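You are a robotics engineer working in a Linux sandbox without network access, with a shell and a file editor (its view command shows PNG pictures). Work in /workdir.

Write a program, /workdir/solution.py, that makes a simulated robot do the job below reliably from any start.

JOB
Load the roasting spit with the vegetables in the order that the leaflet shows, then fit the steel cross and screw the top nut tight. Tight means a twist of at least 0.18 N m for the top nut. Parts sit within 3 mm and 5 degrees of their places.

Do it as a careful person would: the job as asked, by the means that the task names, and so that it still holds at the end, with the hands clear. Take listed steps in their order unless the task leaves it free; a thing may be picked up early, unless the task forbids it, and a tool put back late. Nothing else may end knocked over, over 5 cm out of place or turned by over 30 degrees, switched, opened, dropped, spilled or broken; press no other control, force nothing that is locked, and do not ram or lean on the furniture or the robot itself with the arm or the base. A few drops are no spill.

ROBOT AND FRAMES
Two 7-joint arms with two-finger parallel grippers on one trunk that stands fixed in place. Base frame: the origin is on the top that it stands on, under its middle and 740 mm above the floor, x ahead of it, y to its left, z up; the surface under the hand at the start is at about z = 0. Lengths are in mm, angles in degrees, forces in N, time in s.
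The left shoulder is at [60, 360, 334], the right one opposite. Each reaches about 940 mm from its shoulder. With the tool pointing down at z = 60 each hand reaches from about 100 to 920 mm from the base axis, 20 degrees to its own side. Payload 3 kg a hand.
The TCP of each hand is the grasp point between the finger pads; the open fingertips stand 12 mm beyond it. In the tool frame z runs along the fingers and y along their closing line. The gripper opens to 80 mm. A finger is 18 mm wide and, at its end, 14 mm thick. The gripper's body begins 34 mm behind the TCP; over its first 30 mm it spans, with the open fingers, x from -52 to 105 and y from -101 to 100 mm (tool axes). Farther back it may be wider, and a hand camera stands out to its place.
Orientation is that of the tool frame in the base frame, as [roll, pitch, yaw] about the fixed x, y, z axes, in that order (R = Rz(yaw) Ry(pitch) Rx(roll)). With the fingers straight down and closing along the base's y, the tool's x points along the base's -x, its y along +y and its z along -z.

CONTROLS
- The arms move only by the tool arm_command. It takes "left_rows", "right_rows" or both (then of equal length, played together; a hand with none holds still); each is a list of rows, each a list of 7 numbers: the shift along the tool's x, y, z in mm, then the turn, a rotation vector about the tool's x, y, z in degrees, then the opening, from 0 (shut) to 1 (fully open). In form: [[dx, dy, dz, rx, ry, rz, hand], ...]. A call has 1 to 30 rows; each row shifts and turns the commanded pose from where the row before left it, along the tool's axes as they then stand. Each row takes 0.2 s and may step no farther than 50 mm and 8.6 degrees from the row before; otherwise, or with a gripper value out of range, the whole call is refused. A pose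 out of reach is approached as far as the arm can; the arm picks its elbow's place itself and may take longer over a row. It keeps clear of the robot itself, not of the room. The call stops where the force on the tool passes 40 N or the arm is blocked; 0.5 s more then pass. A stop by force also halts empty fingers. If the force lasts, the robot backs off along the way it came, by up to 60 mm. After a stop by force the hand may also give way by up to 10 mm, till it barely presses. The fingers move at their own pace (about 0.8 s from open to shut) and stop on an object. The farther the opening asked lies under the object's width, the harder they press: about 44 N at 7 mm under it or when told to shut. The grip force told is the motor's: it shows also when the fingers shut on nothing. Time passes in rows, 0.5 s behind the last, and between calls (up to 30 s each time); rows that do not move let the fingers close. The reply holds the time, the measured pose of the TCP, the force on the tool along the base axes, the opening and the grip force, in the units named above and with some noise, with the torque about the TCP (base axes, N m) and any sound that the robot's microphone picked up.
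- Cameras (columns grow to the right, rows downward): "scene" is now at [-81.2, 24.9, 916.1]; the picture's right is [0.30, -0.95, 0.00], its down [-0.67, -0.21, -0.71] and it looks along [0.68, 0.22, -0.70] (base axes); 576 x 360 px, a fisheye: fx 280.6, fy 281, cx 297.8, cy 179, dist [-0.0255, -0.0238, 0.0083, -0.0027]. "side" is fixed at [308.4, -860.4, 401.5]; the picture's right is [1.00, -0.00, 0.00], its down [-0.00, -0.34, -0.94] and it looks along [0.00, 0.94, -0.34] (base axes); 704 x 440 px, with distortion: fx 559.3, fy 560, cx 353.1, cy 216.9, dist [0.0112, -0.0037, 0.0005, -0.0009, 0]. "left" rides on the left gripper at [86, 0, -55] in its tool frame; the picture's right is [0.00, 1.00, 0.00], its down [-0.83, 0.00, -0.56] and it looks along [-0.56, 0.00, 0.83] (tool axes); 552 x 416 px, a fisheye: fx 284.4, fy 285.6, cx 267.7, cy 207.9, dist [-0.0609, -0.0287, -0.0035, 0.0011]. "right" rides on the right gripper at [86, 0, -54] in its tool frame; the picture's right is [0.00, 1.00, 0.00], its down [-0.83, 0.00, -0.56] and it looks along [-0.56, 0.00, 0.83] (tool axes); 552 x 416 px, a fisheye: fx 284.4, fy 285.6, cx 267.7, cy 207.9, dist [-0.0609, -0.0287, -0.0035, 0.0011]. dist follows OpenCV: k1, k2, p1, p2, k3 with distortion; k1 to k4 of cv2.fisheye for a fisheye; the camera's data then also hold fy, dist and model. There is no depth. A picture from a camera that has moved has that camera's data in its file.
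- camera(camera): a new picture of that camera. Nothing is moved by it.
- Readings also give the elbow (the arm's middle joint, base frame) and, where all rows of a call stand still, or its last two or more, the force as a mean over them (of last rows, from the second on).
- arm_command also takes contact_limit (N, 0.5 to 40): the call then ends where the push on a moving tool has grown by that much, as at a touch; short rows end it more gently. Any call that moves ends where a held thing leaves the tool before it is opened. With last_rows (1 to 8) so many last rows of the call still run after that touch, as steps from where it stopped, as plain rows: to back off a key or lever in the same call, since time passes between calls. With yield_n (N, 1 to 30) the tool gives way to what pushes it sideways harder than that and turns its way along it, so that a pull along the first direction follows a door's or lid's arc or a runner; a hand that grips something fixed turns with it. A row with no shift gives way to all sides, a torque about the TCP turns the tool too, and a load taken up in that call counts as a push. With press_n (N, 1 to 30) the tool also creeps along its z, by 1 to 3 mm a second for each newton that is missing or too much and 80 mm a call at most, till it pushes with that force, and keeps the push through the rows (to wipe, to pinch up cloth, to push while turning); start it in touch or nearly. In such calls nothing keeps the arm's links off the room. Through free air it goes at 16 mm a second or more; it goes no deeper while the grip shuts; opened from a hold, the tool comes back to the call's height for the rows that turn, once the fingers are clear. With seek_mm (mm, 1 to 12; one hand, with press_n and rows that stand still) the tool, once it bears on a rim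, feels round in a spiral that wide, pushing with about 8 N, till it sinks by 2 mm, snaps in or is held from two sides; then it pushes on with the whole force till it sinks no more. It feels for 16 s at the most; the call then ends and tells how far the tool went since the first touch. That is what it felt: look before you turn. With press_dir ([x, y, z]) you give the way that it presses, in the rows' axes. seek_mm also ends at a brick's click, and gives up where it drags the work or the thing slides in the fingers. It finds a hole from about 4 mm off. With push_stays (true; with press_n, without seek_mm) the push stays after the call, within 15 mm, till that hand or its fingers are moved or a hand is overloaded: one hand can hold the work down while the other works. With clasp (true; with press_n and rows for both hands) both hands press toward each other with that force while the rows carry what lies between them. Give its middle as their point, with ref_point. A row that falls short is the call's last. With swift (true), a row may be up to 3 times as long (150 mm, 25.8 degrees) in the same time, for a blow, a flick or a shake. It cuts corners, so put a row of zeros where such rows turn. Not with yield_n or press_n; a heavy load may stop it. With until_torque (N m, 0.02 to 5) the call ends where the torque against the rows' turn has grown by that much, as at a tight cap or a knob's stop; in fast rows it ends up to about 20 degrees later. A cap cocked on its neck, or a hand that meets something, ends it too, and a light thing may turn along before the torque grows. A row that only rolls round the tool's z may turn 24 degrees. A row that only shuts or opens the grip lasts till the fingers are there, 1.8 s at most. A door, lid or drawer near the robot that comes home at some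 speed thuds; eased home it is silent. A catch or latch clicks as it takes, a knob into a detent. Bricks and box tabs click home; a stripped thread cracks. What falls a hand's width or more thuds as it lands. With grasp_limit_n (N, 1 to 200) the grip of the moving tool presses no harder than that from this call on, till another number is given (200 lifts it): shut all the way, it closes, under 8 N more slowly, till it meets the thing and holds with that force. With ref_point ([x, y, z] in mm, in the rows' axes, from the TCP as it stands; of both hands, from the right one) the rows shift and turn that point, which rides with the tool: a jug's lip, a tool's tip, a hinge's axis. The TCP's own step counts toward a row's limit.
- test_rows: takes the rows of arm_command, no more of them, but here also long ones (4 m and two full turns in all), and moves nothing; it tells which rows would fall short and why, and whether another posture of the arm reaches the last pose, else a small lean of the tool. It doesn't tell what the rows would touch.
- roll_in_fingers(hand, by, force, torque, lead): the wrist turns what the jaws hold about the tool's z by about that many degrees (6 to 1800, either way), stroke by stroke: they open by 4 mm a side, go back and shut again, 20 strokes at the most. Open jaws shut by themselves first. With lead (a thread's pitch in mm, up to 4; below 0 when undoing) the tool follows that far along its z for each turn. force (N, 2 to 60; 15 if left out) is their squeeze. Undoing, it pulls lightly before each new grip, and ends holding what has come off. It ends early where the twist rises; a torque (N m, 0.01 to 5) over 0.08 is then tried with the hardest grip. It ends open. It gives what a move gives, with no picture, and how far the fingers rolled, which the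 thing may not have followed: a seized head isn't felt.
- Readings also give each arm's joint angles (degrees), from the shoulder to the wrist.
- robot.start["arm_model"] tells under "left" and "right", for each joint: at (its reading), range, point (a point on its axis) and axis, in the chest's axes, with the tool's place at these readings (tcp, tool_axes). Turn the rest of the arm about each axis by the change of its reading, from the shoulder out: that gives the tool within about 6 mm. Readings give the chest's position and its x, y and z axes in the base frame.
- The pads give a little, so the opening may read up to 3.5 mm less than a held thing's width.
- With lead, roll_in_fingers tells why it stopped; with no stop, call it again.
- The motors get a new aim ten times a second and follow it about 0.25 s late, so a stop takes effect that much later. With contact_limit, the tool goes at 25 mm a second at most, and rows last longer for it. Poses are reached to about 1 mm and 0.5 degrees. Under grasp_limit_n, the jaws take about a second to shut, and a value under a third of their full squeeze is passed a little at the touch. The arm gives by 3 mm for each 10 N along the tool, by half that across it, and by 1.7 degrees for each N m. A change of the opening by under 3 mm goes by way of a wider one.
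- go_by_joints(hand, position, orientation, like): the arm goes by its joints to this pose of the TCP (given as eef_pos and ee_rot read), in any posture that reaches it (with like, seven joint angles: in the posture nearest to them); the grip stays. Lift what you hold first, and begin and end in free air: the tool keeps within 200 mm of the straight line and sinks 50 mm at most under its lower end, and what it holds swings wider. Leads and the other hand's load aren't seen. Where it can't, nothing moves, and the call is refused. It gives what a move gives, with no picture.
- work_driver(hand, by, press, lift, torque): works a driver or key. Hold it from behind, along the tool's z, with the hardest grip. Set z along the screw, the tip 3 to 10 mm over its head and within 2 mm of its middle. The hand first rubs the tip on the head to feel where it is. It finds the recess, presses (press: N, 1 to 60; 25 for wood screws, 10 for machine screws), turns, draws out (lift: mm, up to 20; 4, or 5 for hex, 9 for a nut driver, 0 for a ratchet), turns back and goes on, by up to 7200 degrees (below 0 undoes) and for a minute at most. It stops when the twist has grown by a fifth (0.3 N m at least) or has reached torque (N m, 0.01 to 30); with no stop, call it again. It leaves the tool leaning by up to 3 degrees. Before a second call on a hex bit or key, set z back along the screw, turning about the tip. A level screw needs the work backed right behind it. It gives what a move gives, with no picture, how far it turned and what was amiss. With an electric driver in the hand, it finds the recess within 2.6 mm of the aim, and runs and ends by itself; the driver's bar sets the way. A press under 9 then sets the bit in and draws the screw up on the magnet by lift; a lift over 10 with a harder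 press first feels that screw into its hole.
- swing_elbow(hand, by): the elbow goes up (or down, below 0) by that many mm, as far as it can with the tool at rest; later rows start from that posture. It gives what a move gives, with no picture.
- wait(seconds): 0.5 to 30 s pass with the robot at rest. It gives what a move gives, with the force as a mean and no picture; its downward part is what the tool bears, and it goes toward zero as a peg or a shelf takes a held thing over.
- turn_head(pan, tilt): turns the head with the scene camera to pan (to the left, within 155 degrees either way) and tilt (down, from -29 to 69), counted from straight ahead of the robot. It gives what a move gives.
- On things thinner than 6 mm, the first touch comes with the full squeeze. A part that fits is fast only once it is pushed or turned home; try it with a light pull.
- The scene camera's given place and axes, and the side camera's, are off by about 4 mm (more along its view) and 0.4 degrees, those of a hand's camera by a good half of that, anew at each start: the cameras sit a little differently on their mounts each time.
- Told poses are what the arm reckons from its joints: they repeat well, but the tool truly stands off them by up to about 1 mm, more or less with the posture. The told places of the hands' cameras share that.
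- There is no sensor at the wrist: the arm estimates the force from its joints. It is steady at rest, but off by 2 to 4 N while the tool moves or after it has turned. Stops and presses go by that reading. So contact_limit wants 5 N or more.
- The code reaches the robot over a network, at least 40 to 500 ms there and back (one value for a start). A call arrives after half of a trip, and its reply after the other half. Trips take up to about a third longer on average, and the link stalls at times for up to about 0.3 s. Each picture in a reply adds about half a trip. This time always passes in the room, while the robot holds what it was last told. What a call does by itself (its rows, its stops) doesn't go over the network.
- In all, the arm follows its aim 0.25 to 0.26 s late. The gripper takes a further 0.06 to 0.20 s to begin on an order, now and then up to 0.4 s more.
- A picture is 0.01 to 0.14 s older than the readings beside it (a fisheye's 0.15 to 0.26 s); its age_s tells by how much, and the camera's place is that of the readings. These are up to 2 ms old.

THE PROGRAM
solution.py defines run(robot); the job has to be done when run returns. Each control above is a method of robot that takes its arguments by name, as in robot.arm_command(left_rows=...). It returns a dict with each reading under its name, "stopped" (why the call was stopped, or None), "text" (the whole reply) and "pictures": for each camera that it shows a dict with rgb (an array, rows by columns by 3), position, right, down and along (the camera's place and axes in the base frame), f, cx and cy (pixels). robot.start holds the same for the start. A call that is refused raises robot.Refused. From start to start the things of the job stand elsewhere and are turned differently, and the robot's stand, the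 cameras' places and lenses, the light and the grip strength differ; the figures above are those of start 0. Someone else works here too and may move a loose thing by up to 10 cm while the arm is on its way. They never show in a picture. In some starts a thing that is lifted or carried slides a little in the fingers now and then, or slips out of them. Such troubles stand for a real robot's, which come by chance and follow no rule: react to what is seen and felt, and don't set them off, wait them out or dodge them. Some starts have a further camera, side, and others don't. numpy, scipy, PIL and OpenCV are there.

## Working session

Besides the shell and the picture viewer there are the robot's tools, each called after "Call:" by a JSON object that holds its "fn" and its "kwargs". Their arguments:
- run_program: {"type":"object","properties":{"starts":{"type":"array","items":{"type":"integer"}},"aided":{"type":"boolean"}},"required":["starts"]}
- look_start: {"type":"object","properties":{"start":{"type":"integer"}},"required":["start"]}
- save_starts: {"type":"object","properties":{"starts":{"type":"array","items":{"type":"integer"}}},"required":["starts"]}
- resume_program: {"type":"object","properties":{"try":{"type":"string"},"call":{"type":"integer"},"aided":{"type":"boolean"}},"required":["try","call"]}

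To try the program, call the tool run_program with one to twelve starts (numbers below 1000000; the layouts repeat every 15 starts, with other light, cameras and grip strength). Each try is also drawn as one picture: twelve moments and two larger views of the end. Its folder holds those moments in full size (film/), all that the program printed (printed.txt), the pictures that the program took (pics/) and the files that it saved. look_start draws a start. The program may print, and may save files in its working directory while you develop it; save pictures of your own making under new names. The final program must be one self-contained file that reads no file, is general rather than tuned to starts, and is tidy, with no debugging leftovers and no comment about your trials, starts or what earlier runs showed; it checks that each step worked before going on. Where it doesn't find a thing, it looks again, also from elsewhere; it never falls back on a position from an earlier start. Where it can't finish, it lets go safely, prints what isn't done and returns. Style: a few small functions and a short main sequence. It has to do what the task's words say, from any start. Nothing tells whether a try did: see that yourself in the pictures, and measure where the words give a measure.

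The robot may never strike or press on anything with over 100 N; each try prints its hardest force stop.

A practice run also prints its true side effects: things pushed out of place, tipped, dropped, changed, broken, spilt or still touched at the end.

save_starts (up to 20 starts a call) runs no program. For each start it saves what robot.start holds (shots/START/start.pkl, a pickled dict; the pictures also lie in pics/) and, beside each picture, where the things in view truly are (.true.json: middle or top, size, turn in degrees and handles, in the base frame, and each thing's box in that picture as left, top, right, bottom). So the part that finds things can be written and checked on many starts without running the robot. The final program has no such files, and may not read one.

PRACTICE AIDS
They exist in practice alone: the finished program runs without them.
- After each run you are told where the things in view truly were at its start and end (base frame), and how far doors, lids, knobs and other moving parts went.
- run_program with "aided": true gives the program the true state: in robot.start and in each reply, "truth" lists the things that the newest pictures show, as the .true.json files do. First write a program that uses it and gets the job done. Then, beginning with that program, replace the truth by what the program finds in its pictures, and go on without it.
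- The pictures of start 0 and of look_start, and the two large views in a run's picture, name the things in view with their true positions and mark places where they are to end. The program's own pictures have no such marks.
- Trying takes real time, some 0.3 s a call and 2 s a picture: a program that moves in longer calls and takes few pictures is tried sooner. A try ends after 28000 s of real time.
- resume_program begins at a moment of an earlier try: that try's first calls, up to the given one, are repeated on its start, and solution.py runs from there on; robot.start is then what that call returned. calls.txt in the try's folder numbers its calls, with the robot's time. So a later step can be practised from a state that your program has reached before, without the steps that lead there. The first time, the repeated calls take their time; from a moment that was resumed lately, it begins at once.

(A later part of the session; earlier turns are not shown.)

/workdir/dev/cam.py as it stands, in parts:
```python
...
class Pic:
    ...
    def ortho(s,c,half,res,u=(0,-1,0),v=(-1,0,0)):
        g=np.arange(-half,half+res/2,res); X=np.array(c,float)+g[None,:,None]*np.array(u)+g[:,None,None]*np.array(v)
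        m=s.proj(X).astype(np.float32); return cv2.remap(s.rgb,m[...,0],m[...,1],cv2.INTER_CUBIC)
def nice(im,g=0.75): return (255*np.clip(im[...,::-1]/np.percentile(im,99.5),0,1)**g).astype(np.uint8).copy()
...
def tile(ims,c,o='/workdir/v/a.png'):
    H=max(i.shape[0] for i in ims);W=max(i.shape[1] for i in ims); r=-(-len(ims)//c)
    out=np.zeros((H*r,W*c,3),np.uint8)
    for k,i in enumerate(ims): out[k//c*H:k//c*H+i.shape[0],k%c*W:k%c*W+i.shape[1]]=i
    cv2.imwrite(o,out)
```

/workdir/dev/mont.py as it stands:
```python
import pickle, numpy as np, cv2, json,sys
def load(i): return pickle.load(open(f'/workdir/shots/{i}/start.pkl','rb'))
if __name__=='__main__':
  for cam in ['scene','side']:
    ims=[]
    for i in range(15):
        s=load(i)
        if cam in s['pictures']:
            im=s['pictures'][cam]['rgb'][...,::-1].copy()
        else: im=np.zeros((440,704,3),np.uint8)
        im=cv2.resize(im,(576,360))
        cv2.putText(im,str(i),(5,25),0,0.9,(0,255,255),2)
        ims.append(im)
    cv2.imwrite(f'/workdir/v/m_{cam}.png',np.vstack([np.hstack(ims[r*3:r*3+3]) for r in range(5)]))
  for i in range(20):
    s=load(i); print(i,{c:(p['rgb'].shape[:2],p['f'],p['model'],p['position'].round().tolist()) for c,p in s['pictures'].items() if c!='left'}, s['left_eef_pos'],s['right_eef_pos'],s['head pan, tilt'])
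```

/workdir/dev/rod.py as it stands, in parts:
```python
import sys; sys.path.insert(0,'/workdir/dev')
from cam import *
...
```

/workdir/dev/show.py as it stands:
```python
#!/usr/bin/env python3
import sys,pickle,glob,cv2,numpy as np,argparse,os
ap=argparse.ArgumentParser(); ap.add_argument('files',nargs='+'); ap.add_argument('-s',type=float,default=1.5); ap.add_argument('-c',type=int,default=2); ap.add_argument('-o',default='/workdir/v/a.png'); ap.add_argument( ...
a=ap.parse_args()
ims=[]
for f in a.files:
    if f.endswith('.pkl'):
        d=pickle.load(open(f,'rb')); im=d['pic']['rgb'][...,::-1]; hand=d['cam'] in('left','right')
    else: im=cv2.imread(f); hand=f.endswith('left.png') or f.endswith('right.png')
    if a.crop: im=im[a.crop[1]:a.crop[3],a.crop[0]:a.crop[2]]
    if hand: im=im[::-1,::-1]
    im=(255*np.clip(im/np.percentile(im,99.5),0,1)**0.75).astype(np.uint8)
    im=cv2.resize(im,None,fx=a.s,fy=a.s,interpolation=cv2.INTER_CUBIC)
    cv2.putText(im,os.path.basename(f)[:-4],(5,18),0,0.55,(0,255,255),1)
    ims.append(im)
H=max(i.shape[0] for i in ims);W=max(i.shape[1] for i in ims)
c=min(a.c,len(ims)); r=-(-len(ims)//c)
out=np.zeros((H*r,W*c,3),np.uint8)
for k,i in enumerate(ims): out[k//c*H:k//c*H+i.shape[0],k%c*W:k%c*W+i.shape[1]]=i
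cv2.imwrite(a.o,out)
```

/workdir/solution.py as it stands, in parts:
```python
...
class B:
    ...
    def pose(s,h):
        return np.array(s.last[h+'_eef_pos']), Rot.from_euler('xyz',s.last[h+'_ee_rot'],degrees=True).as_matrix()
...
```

View /workdir/v/a.png

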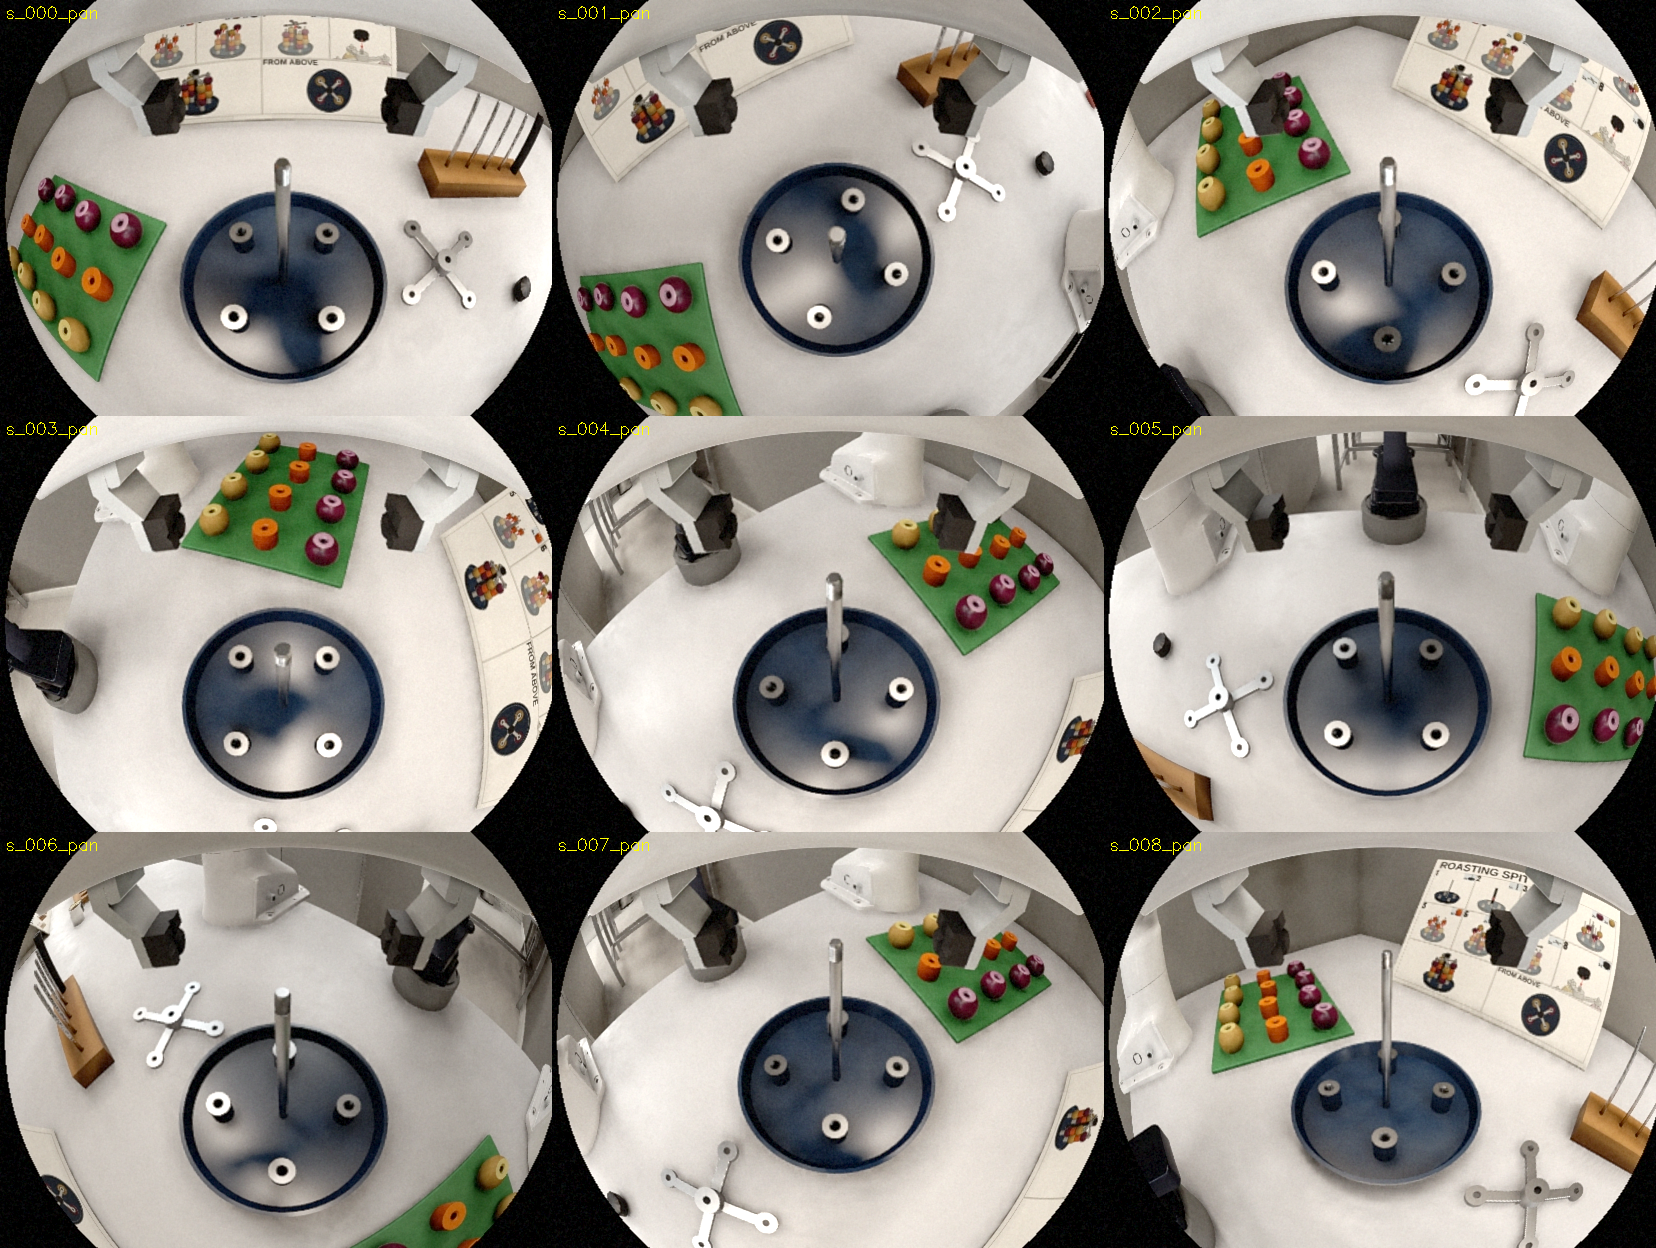

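View /workdir/v/b.png

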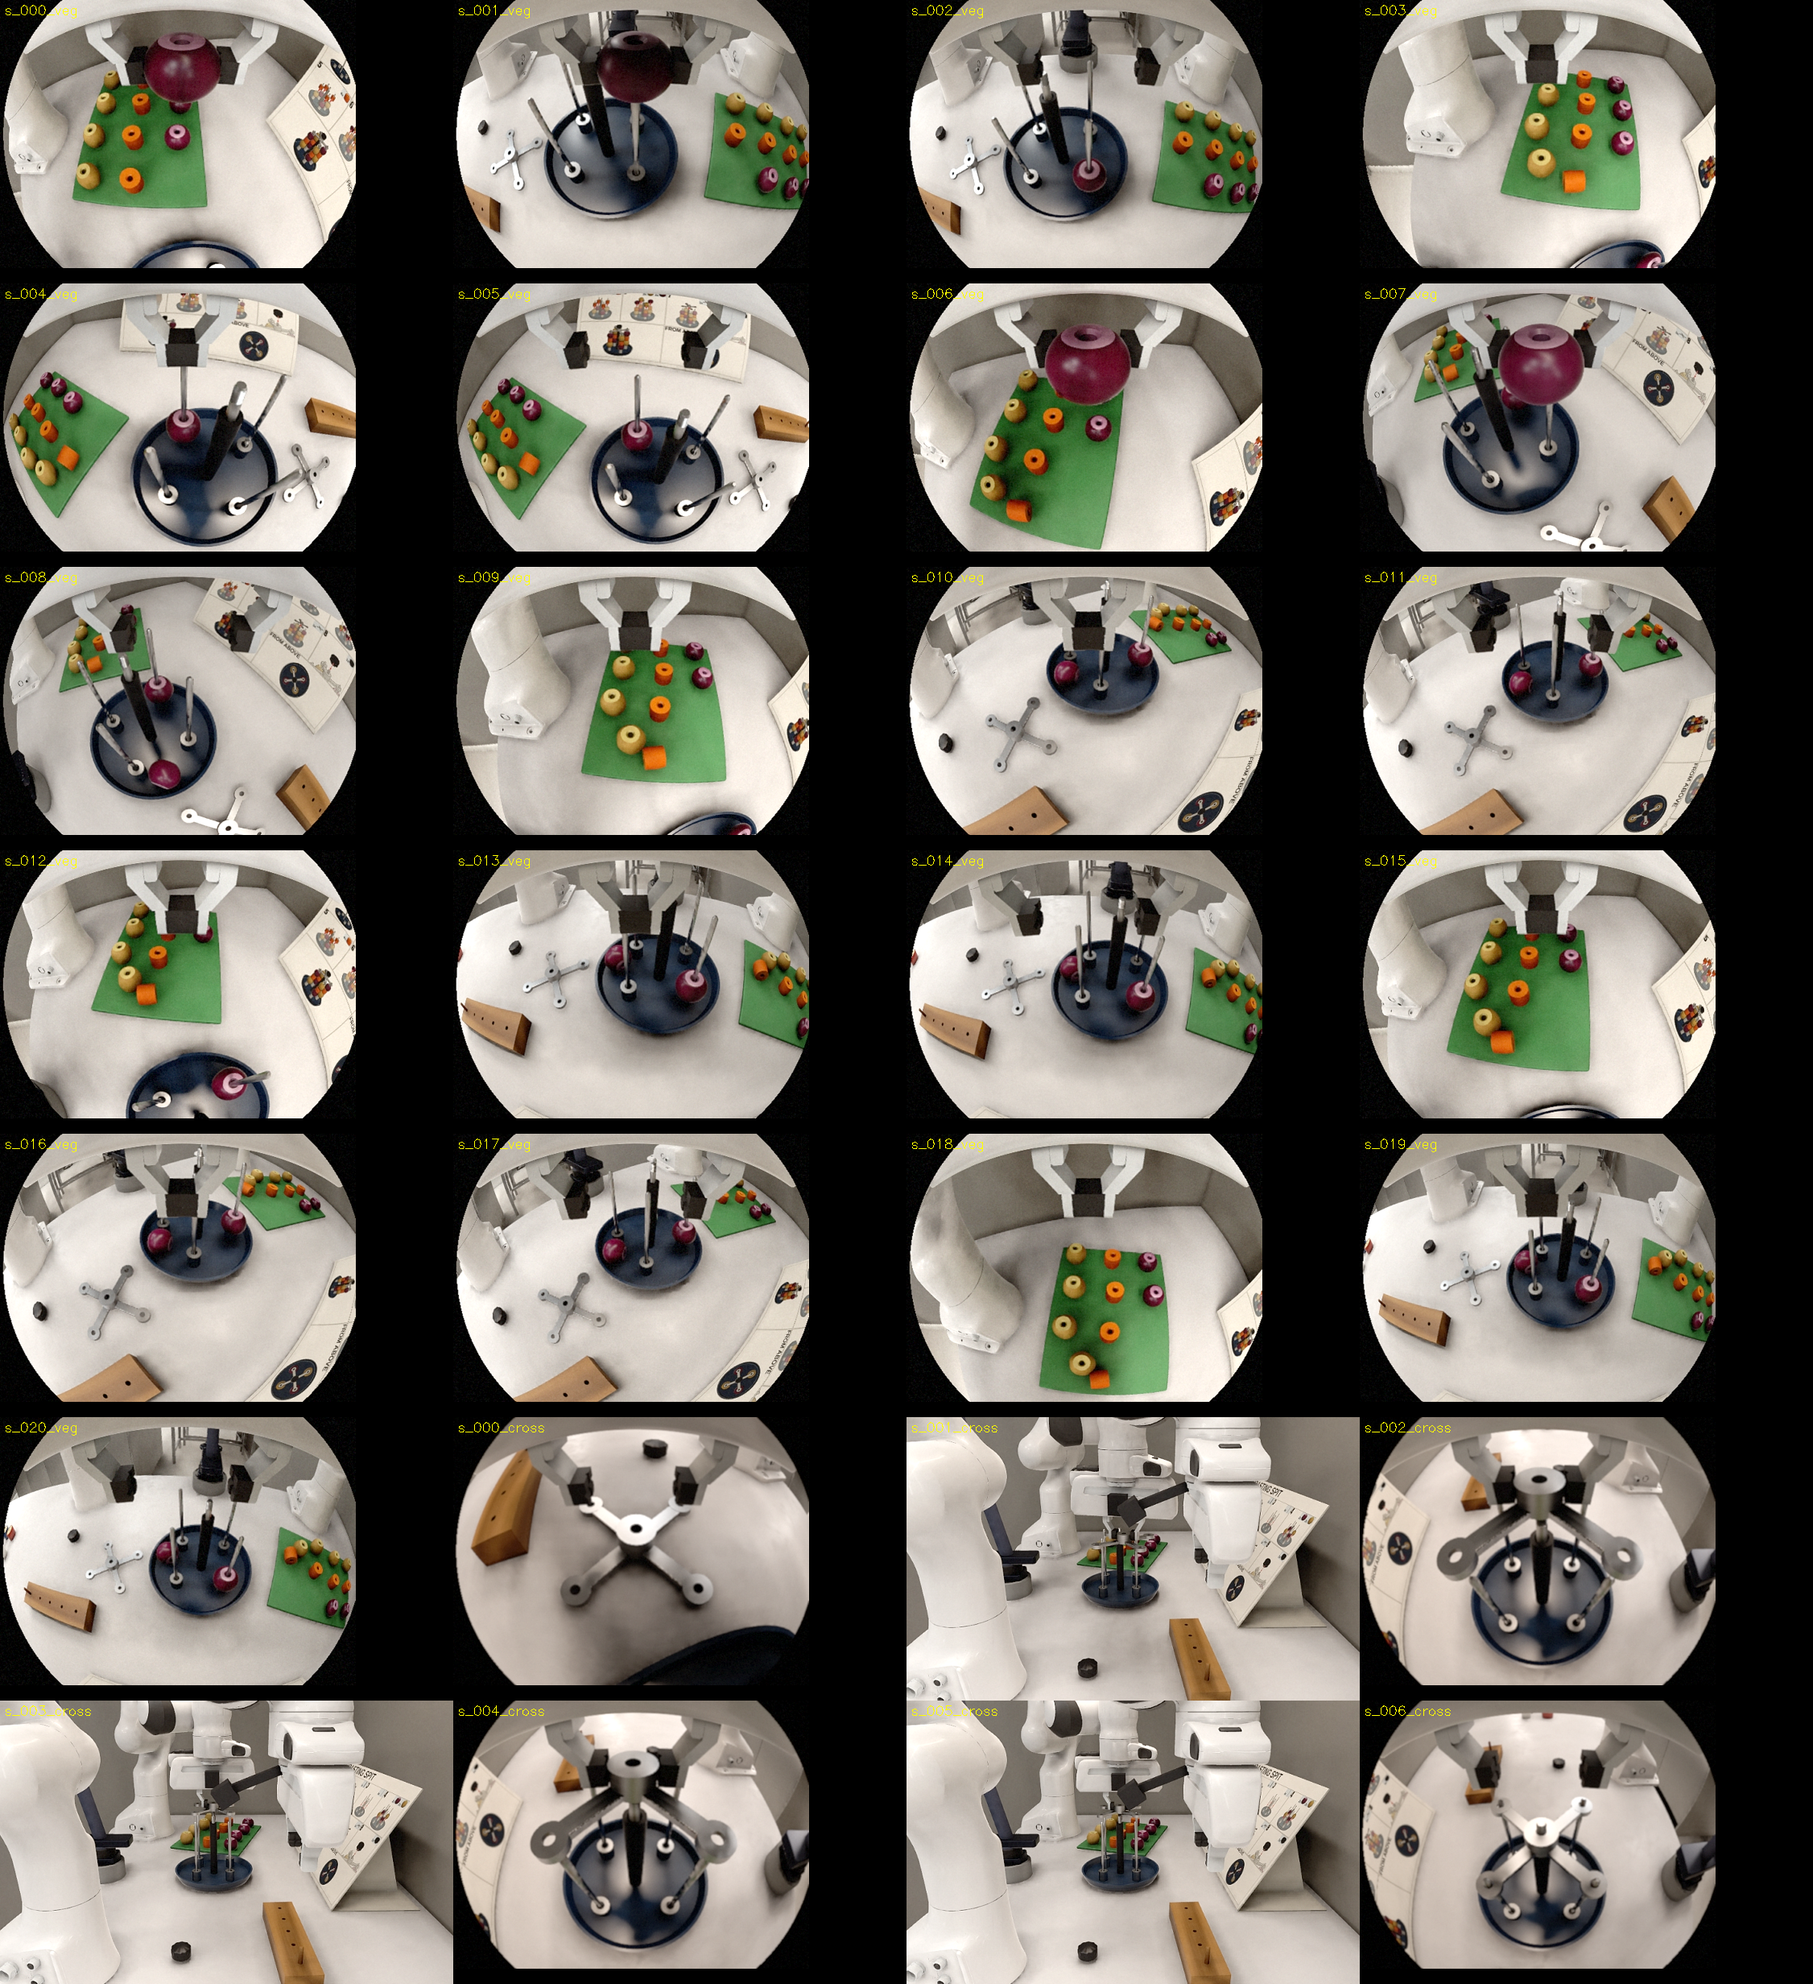

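```bash
cd /workdir && cat > dev/o1.py <<'E'
import sys; sys.path.insert(0,'/workdir/dev')
from cam import *
from mont import load
ims=[]
for i in range(15):
    p=Pic(load(i)['pictures']['scene'])
    im=nice(p.ortho([300,100,5],800,2.5))[170:490]
    for x in range(0,700,100):
        for y in range(-600,900,100): cv2.circle(im,(int((900-y)/2.5),int((1100-x)/2.5)-170),1,(0,0,255) if x==500 or y==0 else (255,0,0),-1)
    cv2.putText(im,str(i),(5,25),0,0.9,(0,255,255),2); ims.append(im)
tile(ims,3)
E
python3 dev/o1.py
cat > dev/e6.py <<'E'
import numpy as np, cv2, pickle, time
from scipy.spatial.transform import Rotation as Rot
np.set_printoptions(precision=2, suppress=True, linewidth=160)
DOWN=np.diag([-1.,1,-1])
def att(p): return Rot.from_euler('ZYX',[p[3],-p[4],p[5]],degrees=True).as_matrix()@DOWN
N=[0]
def extra(r):
    for l in r['text'].split('\n'):
        k=l.split(':')[0]
        if not any(w in k for w in('clock','eef_pos','ee_rot','_force','mean force','_moment','_width','joint angles','_elbow','chest','head pan','allow a turn')): print('   >>',l)
class Hand:
    def __init__(s,r,n):
        s.r=r;s.n=n;s.last=r.start;s.base=np.array([60,360 if n=='left' else -360.]);s.pose=np.zeros(6);s.pose=s.measured();s.g=r.start[n+'_gripper_width']
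    def measured(s):
        R=Rot.from_euler('xyz',s.last[s.n+'_ee_rot'],degrees=True).as_matrix()
        y,t,r=Rot.from_matrix(R@DOWN).as_euler('ZYX',degrees=True)
        return np.r_[s.last[s.n+'_eef_pos'],s.pose[3]+(y-s.pose[3]+180)%360-180,-t,r]
    def rows(s,way,step=45,astep=8):
        ps=[s.pose]
        for w in way:
            a=ps[-1]; b=np.r_[w,0,0][:6].astype(float); u,v=complex(*(a[:2]-s.base)),complex(*(b[:2]-s.base)); L=np.log(v/u)
            n=int(max(np.hypot(abs(L)*max(abs(u),abs(v)),b[2]-a[2])/step,np.linalg.norm(b[3:]-a[3:])/astep))+1
            for t in np.arange(1,n+1)/n:
                c=u*np.exp(L*t); ps.append(np.r_[s.base+[c.real,c.imag],(a+(b-a)*t)[2:]])
        return [[*map(float,att(a).T@(b-a)[:3]),*map(float,Rot.from_matrix(att(a).T@att(b)).as_rotvec(degrees=True)),min(1,s.g/80)] for a,b in zip(ps,ps[1:])],ps[-1]
    def test(s,*way):
        rows,_=s.rows(way,150,40); t=time.time(); r=s.r.test_rows(**{s.n+'_rows':rows}); print('TEST',s.n,way[-1],len(rows),'%.1f'%(time.time()-t),{k:v for k,v in r.items() if k not in('pictures','truth','text')})
    def rep(s,what):
        l=s.last;n=s.n;extra(l)
        print(n,what,s.pose,'err',s.measured()-s.pose,'F',l[n+'_force'],'M',l[n+'_moment'],'w',l[n+'_gripper_width'],l[n+'_grasp_force'],'q',l[n+'_joint angles'],l['clock'])
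    def move(s,*way,step=45,**kw):
        rows,s.pose=s.rows(way+way[-1:],step); t=time.time()
        for i in range(0,len(rows),30):
            s.last=s.r.arm_command(**{s.n+'_rows':rows[i:i+30]},**kw)
            if s.last['stopped'] or 'out of reach' in s.last['text']: s.pose=s.measured(); break
        s.rep('move %.1f'%(time.time()-t))
    def grip(s,g,**kw):
        s.g=g; s.last=s.r.arm_command(**{s.n+'_rows':[[0]*6+[g/80]]},**kw); s.rep('grip')
    def snap(s,name,cam=None):
        cam=cam or s.n; r=s.r.camera(camera=cam); d={k:v for k,v in s.last.items() if k!='pictures'}; d['pic']=dict(r['pictures'][cam]); d['cam']=cam; d['truth']=r.get('truth')
        pickle.dump(d,open(f's_{N[0]:03d}_{name}.pkl','wb')); N[0]+=1; return r
E
cat > dev/e7.py <<'E'
def run(robot):
    L,R=Hand(robot,'left'),Hand(robot,'right')
    L.move([283,-10,280,-90,0],[380,245,300,-20,0]); L.move([380,245,750,-20,20]); L.snap('park'); robot.turn_head(pan=0,tilt=66); L.snap('park','scene')
    for p in[(177,232),(202,304),(238,372),(205,362),(226,358),(395,386),(326,412),(257,439),(376,312),(341,443)]:
        az=np.degrees(np.arctan2(360-p[1],60-p[0])); R.test([*p,230,az,0],[*p,28,az,0])
    for p in[(237,310),(237,228),(319,310)]:
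      for az in(45,135,225):
        R.test([*p,330,az,0],[*p,131,az,0])
    R.g=60; n=[233.3,-335.3]
    R.move([300,-326,130,8,-40]); R.snap('nut'); R.move([*n,70,8,-38]); R.snap('nut'); R.move([*n,18,8,-38],step=15); R.snap('nut'); R.snap('nut','side'); R.grip(0)
    n=[300,-170]
    R.move([233.3,-335.3,50,8,-38],[*n,50,38,-38]); R.move([*n,18.5,38,-38],step=8); R.grip(60); R.move([*n,90,38,-38],[*n,70,38,0]); R.snap('nut'); R.move([*n,15,38,0],step=15); R.grip(0); R.snap('nut')
    P=[282.2,-10.35]
    R.move([*n,220,38,0],[*P,220,90,0],[*P,196,90,0]); R.snap('nut'); R.snap('nut','side')
    R.move([*P,180,90,0],step=1,contact_limit=6); R.snap('nut'); R.snap('nut','side')
    R.last=robot.arm_command(right_rows=[[0]*7]*5,press_n=6); R.rep('press')
    for i in range(4):
        t=time.time()
        R.last=robot.roll_in_fingers(hand='right',by=1080,force=20,torque=0.3,lead=1.25); R.rep('roll %.1f'%(time.time()-t)); r=R.snap('nut'); R.snap('nut','side'); print(r['truth'][0])
        if 'twist' in R.last['text']: break
E
cat dev/e6.py dev/e7.py > solution.py
```

```text
(no output)
```

View /workdir/v/a.png

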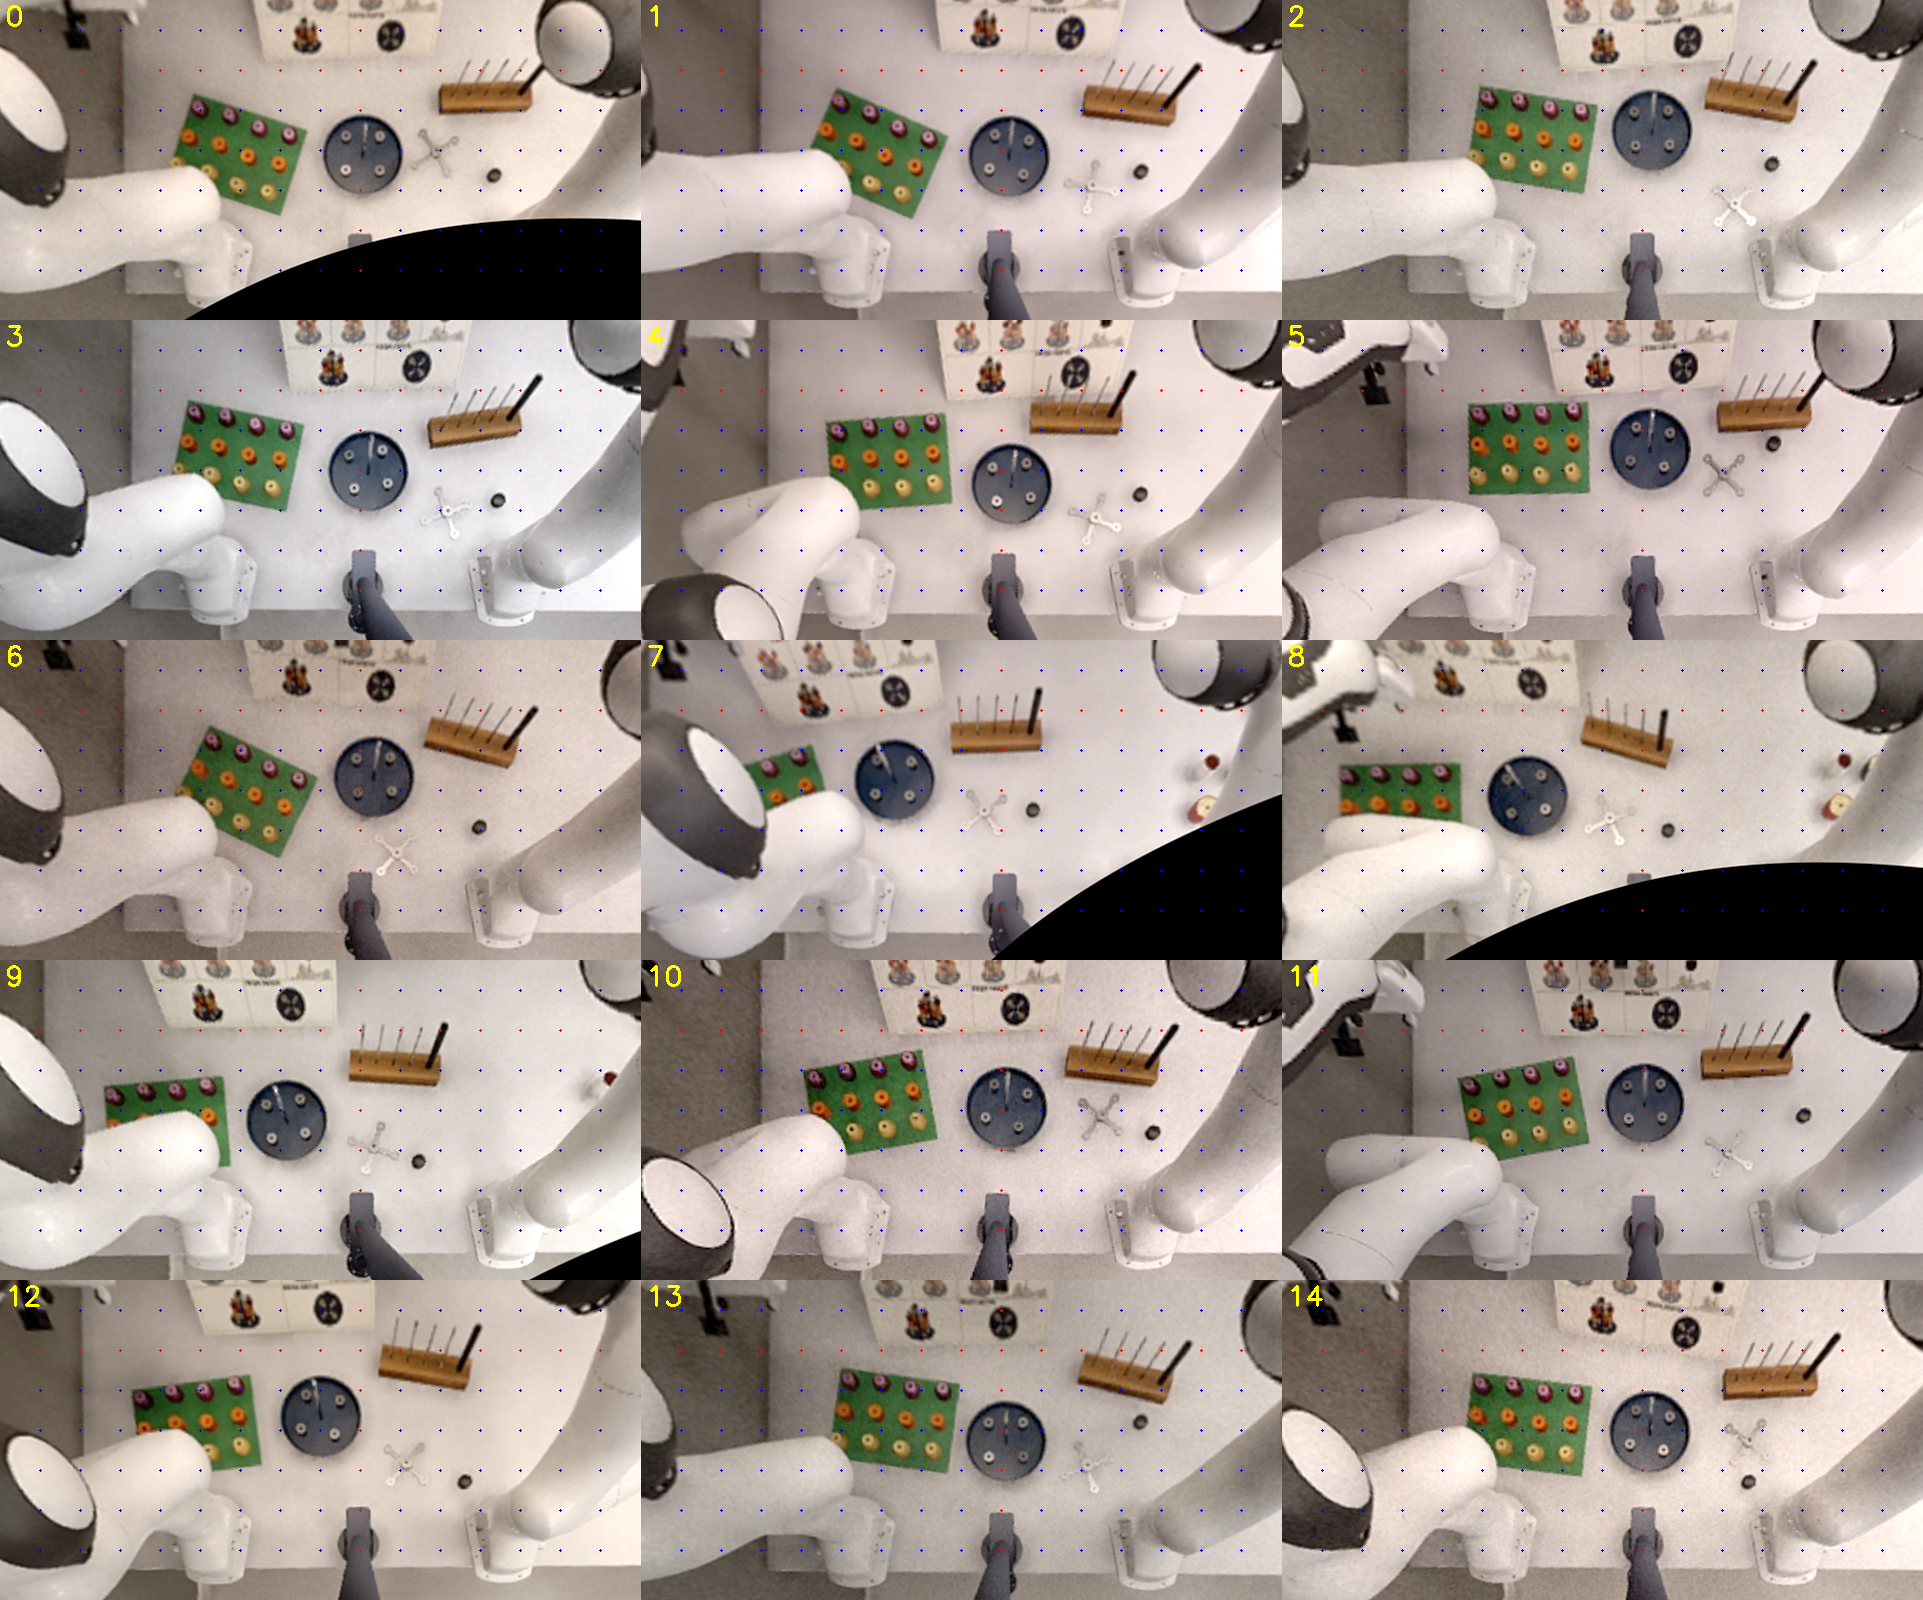

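Call:
{"fn": "resume_program", "kwargs": {"try": "006_start0", "call": 151, "aided": true}}

```text
start 0: the program ran to its end; ended at 383 s after 56 calls; force stops 0; side effects: none; picture: runs/007_start0/film.png
truly, at the start (base frame, mm): spit pan middle [282.0, -10.0, 88.0], turned -91.0 degrees; post sleeve middle [427.0, -395.0, 101.0], turned -88.0 degrees; skewer middle [423.0, -229.0, 81.0], turned -88.0 degrees; new potato middle [190.0, 220.0, 27.0], turned -108.0 degrees; carrot chunk middle [259.0, 194.0, 22.0], turned -108.0 degrees; red onion middle [329.0, 168.0, 25.0], turned -108.0 degrees; skewer middle [424.0, -269.0, 81.0], turned -88.0 degrees; red onion middle [347.0, 242.0, 25.0], turned -28.0 degrees; carrot chunk middle [278.0, 268.0, 22.0], turned -28.0 degrees; new potato middle [208.0, 294.0, 27.0], turned -28.0 degrees; skewer middle [425.0, -309.0, 81.0], turned -88.0 degrees; new potato middle [238.0, 365.0, 27.0], turned 52.0 degrees; carrot chunk middle [307.0, 338.0, 22.0], turned 52.0 degrees; red onion middle [376.0, 312.0, 25.0], turned 52.0 degrees; skewer middle [427.0, -349.0, 81.0], turned -88.0 degrees; red onion middle [395.0, 386.0, 25.0], turned 132.0 degrees
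truly, at the end (base frame, mm): spit pan middle [282.0, -11.0, 88.0], turned -91.0 degrees; post sleeve middle [282.0, -11.0, 79.0], turned -43.0 degrees; skewer middle [323.0, 30.0, 87.0], turned -87.0 degrees; new potato middle [190.0, 220.0, 27.0], turned -108.0 degrees; carrot chunk middle [259.0, 194.0, 22.0], turned -108.0 degrees; red onion middle [329.0, 168.0, 25.0], turned -108.0 degrees; skewer middle [241.0, 31.0, 87.0], turned -88.0 degrees; red onion middle [347.0, 242.0, 25.0], turned -28.0 degrees; carrot chunk middle [278.0, 268.0, 22.0], turned -28.0 degrees; new potato middle [208.0, 294.0, 27.0], turned -28.0 degrees; skewer middle [322.0, -52.0, 87.0], turned -88.0 degrees; new potato middle [238.0, 365.0, 27.0], turned 52.0 degrees; carrot chunk middle [307.0, 338.0, 22.0], turned 52.0 degrees; red onion middle [376.0, 312.0, 25.0], turned 52.0 degrees; skewer middle [240.0, -51.0, 87.0], turned -87.0 degrees; red onion middle [395.0, 386.0, 25.0], turned 132.0 degrees
   38.    0.    0.] err [-0.7  0.   0.   0.1 -0.2 -0. ] F [1.6, -1.2, 2.8] M [-0.33, 0.29, 0.11] w 60.5 0.1 q [26.1, 1.2, 11.6, 171.7, -2.2, 7.2, 1.9] 198.9
right move 1.7 [ 300. -170.   15.   38.    0.    0.] err [-0.3 -0.3 -0.2  0.1 -0.2 -0. ] F [0.1, -3.7, 1.2] M [0.04, 0.08, 0.1] w 60.5 0.0 q [38.8, 17.2, -4.8, 167.8, -16.5, -4.8, 12.6] 200.8
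right grip [ 300. -170.   15.   38.    0.    0.] err [-0.3 -0.3 -0.3  0.1 -0.2 -0. ] F [0.8, -3.0, 1.6] M [0.0, 0.19, 0.16] w 32.4 43.8 q [38.9, 17.2, -4.9, 167.8, -16.5, -4.9, 12.6] 202.0
right move 6.6 [282.2  -10.35 196.    90.     0.     0.  ] err [-0.7   0.45 -0.6   0.1  -0.2   0.  ] F [1.1, -3.2, 1.8] M [-0.18, 0.21, 0.0] w 32.4 44.3 q [42.7, -9.9, 15.6, 152.4, 4.1, 37.3, -35.4] 205.7
   >> stopped in row 11 (right hand): the force on the tool changed by as much as was asked; the commanded pose now lies on the row's line, as far along as the tool got
right move 5.3 [281.6 -10.8 186.8  90.   -0.2   0. ] err [0. 0. 0. 0. 0. 0.] F [2.8, -0.4, -1.1] M [-0.03, 0.23, -0.1] w 32.4 44.4 q [42.5, -8.6, 15.7, 152.8, 3.8, 35.8, -35.1] 209.1
right press [281.6 -10.8 186.8  90.   -0.2   0. ] err [0. 0. 0. 0. 0. 0.] F [0.3, -7.4, 8.5] M [0.12, 0.27, -0.05] w 32.4 43.9 q [42.4, -8.6, 15.7, 152.7, 3.7, 35.8, -35.1] 211.2
   >> fingers rolled: 1040.0
   >> strokes: 7
right roll 115.0 [281.6 -10.8 186.8  90.   -0.2   0. ] err [   0.1    0.5   -3.2 -140.5   -0.2    0.4] F [3.8, 4.2, -3.9] M [-0.03, 0.21, -0.04] w 50.2 0.1 q [22.9, -9.7, 36.0, 153.1, 10.5, 34.7, 100.5] 277.4
{'name': 'spit pan', 'centre': [282.0, -10.0, 88.0], 'size': [198.0, 198.0, 176.0], 'yaw': -91.0, 'tilt': 0, 'foot_top_z': [0.0, 176.0]}
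   >> fingers rolled: 900.0
   >> strokes: 6
right roll 137.3 [281.6 -10.8 186.8  90.   -0.2   0. ] err [   0.1    0.6   -7.  -141.4    0.5    0.1] F [1.9, 7.0, -2.1] M [-0.48, -0.12, 0.11] w 51.0 0.0 q [21.5, -9.0, 37.5, 152.9, 9.1, 34.6, 102.7] 343.7
{'name': 'spit pan', 'centre': [282.0, -10.0, 88.0], 'size': [198.0, 198.0, 176.0], 'yaw': -91.0, 'tilt': 0, 'foot_top_z': [0.0, 176.0]}
   >> fingers rolled: 253.0
   >> strokes: 4
   >> stopped: the twist at the wrist rose to the torque asked for
right roll 76.9 [281.6 -10.8 186.8  90.   -0.2   0. ] err [ 0.   0.1 -8.7  9.8  0.  -0. ] F [-0.7, -1.5, -1.4] M [0.0, 0.08, -0.07] w 50.5 0.0 q [22.8, -8.5, 36.1, 152.9, 8.7, 34.5, -48.5] 382.4
{'name': 'spit pan', 'centre': [282.0, -11.0, 88.0], 'size': [198.0, 198.0, 176.0], 'yaw': -91.0, 'tilt': 0, 'foot_top_z': [0.0, 176.0]}
```

```bash
cd /workdir && head -45 runs/007_start0/printed.txt; python3 dev/show.py runs/007_start0/s_0*.pkl -s 0.75 -c 4 -o v/b.png
```

```text
left move 2.8 [380. 245. 300. -20.   0.   0.] err [ 0.5 -0.4  0.8  0.  -0.  -0.1] F [1.3, -2.5, -0.8] M [0.19, 0.16, -0.26] w 47.5 0.1 q [-1.3, -37.9, 20.5, 156.9, 14.5, 60.0, -12.2] 175.6
left move 2.5 [380. 245. 750. -20.  20.   0.] err [ 0.3 -1.3  0.7  0.   0.1  0.1] F [0.4, -1.6, -0.7] M [0.12, -0.06, -0.1] w 47.5 0.0 q [-3.5, -33.4, 10.9, 90.8, 10.6, 102.1, -9.3] 178.7
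TEST right [177, 232, 28, np.float64(132.42926288930948), 0] 9 0.4 {'stopped': None, 'every row is in reach': ''}
TEST right [202, 304, 28, np.float64(158.47739989209293), 0] 10 1.2 {'stopped': None, 'right hand would fall short': 'row 9, 10 (row 9: the arm would meet the other arm; short by 45.0 mm and 0.0 degrees; no clear posture reaches the last pose from here; it does with the tool turned by [-6.0, 14.0, 0.0] degrees about the base axes)'}
TEST right [238, 372, 28, np.float64(-176.14319901441016), 0] 11 1.0 {'stopped': None, 'right hand would fall short': "row 6, 7, 8, 9, 10, 11 (row 6: the arm would meet the robot's body; short by 21.0 mm and 4.0 degrees; another posture of the arm reaches the last pose)"}
TEST right [205, 362, 28, np.float64(-179.2097634975708), 0] 11 1.0 {'stopped': None, 'right hand would fall short': "row 6, 7, 8, 9, 10, 11 (row 6: the arm would meet the robot's body; short by 34.0 mm and 6.0 degrees; no clear posture reaches the last pose from here; it does with the tool turned by [21.0, 22.0, 0.0] degrees about the base axes)"}
TEST right [226, 358, 28, np.float64(179.30972280213493), 0] 11 1.3 {'stopped': None, 'right hand would fall short': 'row 10, 11 (row 10: the arm would meet the other arm; short by 90.0 mm and 0.0 degrees; another posture of the arm reaches the last pose)'}
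TEST right [395, 386, 28, np.float64(-175.5620599242393), 0] 11 0.9 {'stopped': None, 'right hand would fall short': 'row 7, 8, 9, 10, 11 (row 7: joint 7 at its end (1 is at the shoulder); short by 103.0 mm and 17.0 degrees; no clear posture reaches the last pose from here; it does with the tool turned by [30.0, 2.0, 0.0] degrees about the base axes)'}
TEST right [326, 412, 28, np.float64(-168.93881753840822), 0] 12 0.9 {'stopped': None, 'right hand would fall short': 'row 7, 8, 9, 10, 11, 12 (row 7: joint 7 at its end (1 is at the shoulder); short by 17.0 mm and 3.0 degrees; no clear posture reaches the last pose from here; it does with the tool turned by [29.0, 6.0, 0.0] degrees about the base axes)'}
TEST right [257, 439, 28, np.float64(-158.14846298530665), 0] 12 1.0 {'stopped': None, 'right hand would fall short': 'row 7, 8, 9, 10, 11, 12 (row 7: joint 7 at its end (1 is at the shoulder); short by 4.0 mm and 1.0 degrees; no clear posture reaches the last pose from here)'}
TEST right [376, 312, 28, np.float64(171.36286858492923), 0] 10 0.3 {'stopped': None, 'every row is in reach': ''}
TEST right [341, 443, 28, np.float64(-163.54424731541718), 0] 12 1.0 {'stopped': None, 'right hand would fall short': 'row 7, 8, 9, 10, 11, 12 (row 7: joint 7 at its end (1 is at the shoulder); short by 9.0 mm and 1.0 degrees; no clear posture reaches the last pose from here)'}
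TEST right [237, 310, 131, 45, 0] 10 1.2 {'stopped': None, 'every row is in reach': ''}
TEST right [237, 310, 131, 135, 0] 10 1.2 {'stopped': None, 'every row is in reach': ''}
TEST right [237, 310, 131, 225, 0] 10 1.2 {'stopped': None, 'every row is in reach': ''}
TEST right [237, 228, 131, 45, 0] 9 0.3 {'stopped': None, 'every row is in reach': ''}
TEST right [237, 228, 131, 135, 0] 9 0.3 {'stopped': None, 'every row is in reach': ''}
TEST right [237, 228, 131, 225, 0] 9 0.3 {'stopped': None, 'every row is in reach': ''}
TEST right [319, 310, 131, 45, 0] 10 0.3 {'stopped': None, 'every row is in reach': ''}
TEST right [319, 310, 131, 135, 0] 10 0.3 {'stopped': None, 'every row is in reach': ''}
TEST right [319, 310, 131, 225, 0] 10 0.3 {'stopped': None, 'every row is in reach': ''}
right move 1.7 [ 300. -326.  130.    8.  -40.    0.] err [-0.6  0.3 -0.1  0.2 -0.   0.1] F [1.0, -2.4, -0.5] M [0.07, 0.01, 0.03] w 59.9 0.0 q [12.6, -3.2, -4.6, 157.2, -0.2, 66.0, 0.1] 185.7
right move 1.3 [ 233.3 -335.3   70.     8.   -38.     0. ] err [-0.9  0.   0.2  0.2  0.   0.2] F [1.0, -1.9, -1.2] M [0.0, 0.13, -0.06] w 59.9 0.1 q [12.5, -0.1, -4.4, 169.7, 0.1, 48.4, -0.2] 187.4
right move 1.4 [ 233.3 -335.3   18.     8.   -38.     0. ] err [-0.5  0.   0.2  0.2  0.   0.2] F [-0.4, -1.1, 0.2] M [-0.14, 0.03, 0.13] w 59.9 0.1 q [12.3, 14.0, -3.5, 166.9, 2.2, 37.2, -1.7] 189.3
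right grip [ 233.3 -335.3   18.     8.   -38.     0. ] err [-0.5  0.   0.3  0.2  0.   0.2] F [1.3, -1.1, 0.3] M [-0.26, 0.14, 0.0] w 32.4 44.3 q [12.4, 14.0, -3.5, 166.9, 2.2, 37.2, -1.6] 191.5
right move 4.2 [ 300. -170.   50.   38.  -38.    0.] err [-0.3 -0.1 -0.2  0.1 -0.1  0.1] F [-0.5, -3.5, -2.0] M [-0.2, 0.03, -0.16] w 32.4 43.7 q [27.2, 17.8, 10.2, 145.6, -3.7, 55.0, 3.2] 193.7
right move 2.5 [ 300.  -170.    18.5   38.   -38.     0. ] err [-0.6 -0.7  0.   0.   0.  -0. ] F [-0.1, -3.5, -0.3] M [0.09, 0.02, -0.07] w 32.4 43.5 q [27.6, 23.4, 9.5, 144.4, -5.1, 50.8, 4.2] 195.4
right grip [ 300.  -170.    18.5   38.   -38.     0. ] err [-0.6 -0.7  0.   0.  -0.1  0. ] F [-0.2, -2.6, 0.6] M [0.12, 0.03, -0.03] w 60.5 0.0 q [27.6, 23.4, 9.5, 144.4, -5.1, 50.8, 4.2] 196.7
right move 2.5 [ 300. -170.   70.   38.    0.    0.] err [-0.7  0.   0.   0.1 -0.2 -0. ] F [1.6, -1.2, 2.8] M [-0.33, 0.29, 0.11] w 60.5 0.1 q [26.1, 1.2, 11.6, 171.7, -2.2, 7.2, 1.9] 198.9
right move 1.7 [ 300. -170.   15.   38.    0.    0.] err [-0.3 -0.3 -0.2  0.1 -0.2 -0. ] F [0.1, -3.7, 1.2] M [0.04, 0.08, 0.1] w 60.5 0.0 q [38.8, 17.2, -4.8, 167.8, -16.5, -4.8, 12.6] 200.8
right grip [ 300. -170.   15.   38.    0.    0.] err [-0.3 -0.3 -0.3  0.1 -0.2 -0. ] F [0.8, -3.0, 1.6] M [0.0, 0.19, 0.16] w 32.4 43.8 q [38.9, 17.2, -4.9, 167.8, -16.5, -4.9, 12.6] 202.0
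right move 6.6 [282.2  -10.35 196.    90.     0.     0.  ] err [-0.7   0.45 -0.6   0.1  -0.2   0.  ] F [1.1, -3.2, 1.8] M [-0.18, 0.21, 0.0] w 32.4 44.3 q [42.7, -9.9, 15.6, 152.4, 4.1, 37.3, -35.4] 205.7
   >> stopped in row 11 (right hand): the force on the tool changed by as much as was asked; the commanded pose now lies on the row's line, as far along as the tool got
right move 5.3 [281.6 -10.8 186.8  90.   -0.2   0. ] err [0. 0. 0. 0. 0. 0.] F [2.8, -0.4, -1.1] M [-0.03, 0.23, -0.1] w 32.4 44.4 q [42.5, -8.6, 15.7, 152.8, 3.8, 35.8, -35.1] 209.1
right press [281.6 -10.8 186.8  90.   -0.2   0. ] err [0. 0. 0. 0. 0. 0.] F [0.3, -7.4, 8.5] M [0.12, 0.27, -0.05] w 32.4 43.9 q [42.4, -8.6, 15.7, 152.7, 3.7, 35.8, -35.1] 211.2
   >> fingers rolled: 1040.0
   >> strokes: 7
right roll 115.0 [281.6 -10.8 186.8  90.   -0.2   0. ] err [   0.1    0.5   -3.2 -140.5   -0.2    0.4] F [3.8, 4.2, -3.9] M [-0.03, 0.21, -0.04] w 50.2 0.1 q [22.9, -9.7, 36.0, 153.1, 10.5, 34.7, 100.5] 277.4
{'name': 'spit pan', 'centre': [282.0, -10.0, 88.0], 'size': [198.0, 198.0, 176.0], 'yaw': -91.0, 'tilt': 0, 'foot_top_z': [0.0, 176.0]}
   >> fingers rolled: 900.0
   >> strokes: 6
right roll 137.3 [281.6 -10.8 186.8  90.   -0.2   0. ] err [   0.1    0.6   -7.  -141.4    0.5    0.1] F [1.9, 7.0, -2.1] M [-0.48, -0.12, 0.11] w 51.0 0.0 q [21.5, -9.0, 37.5, 152.9, 9.1, 34.6, 102.7] 343.7
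{'name': 'spit pan', 'centre': [282.0, -10.0, 88.0], 'size': [198.0, 198.0, 176.0], 'yaw': -91.0, 'tilt': 0, 'foot_top_z': [0.0, 176.0]}
   >> fingers rolled: 253.0
   >> strokes: 4
```

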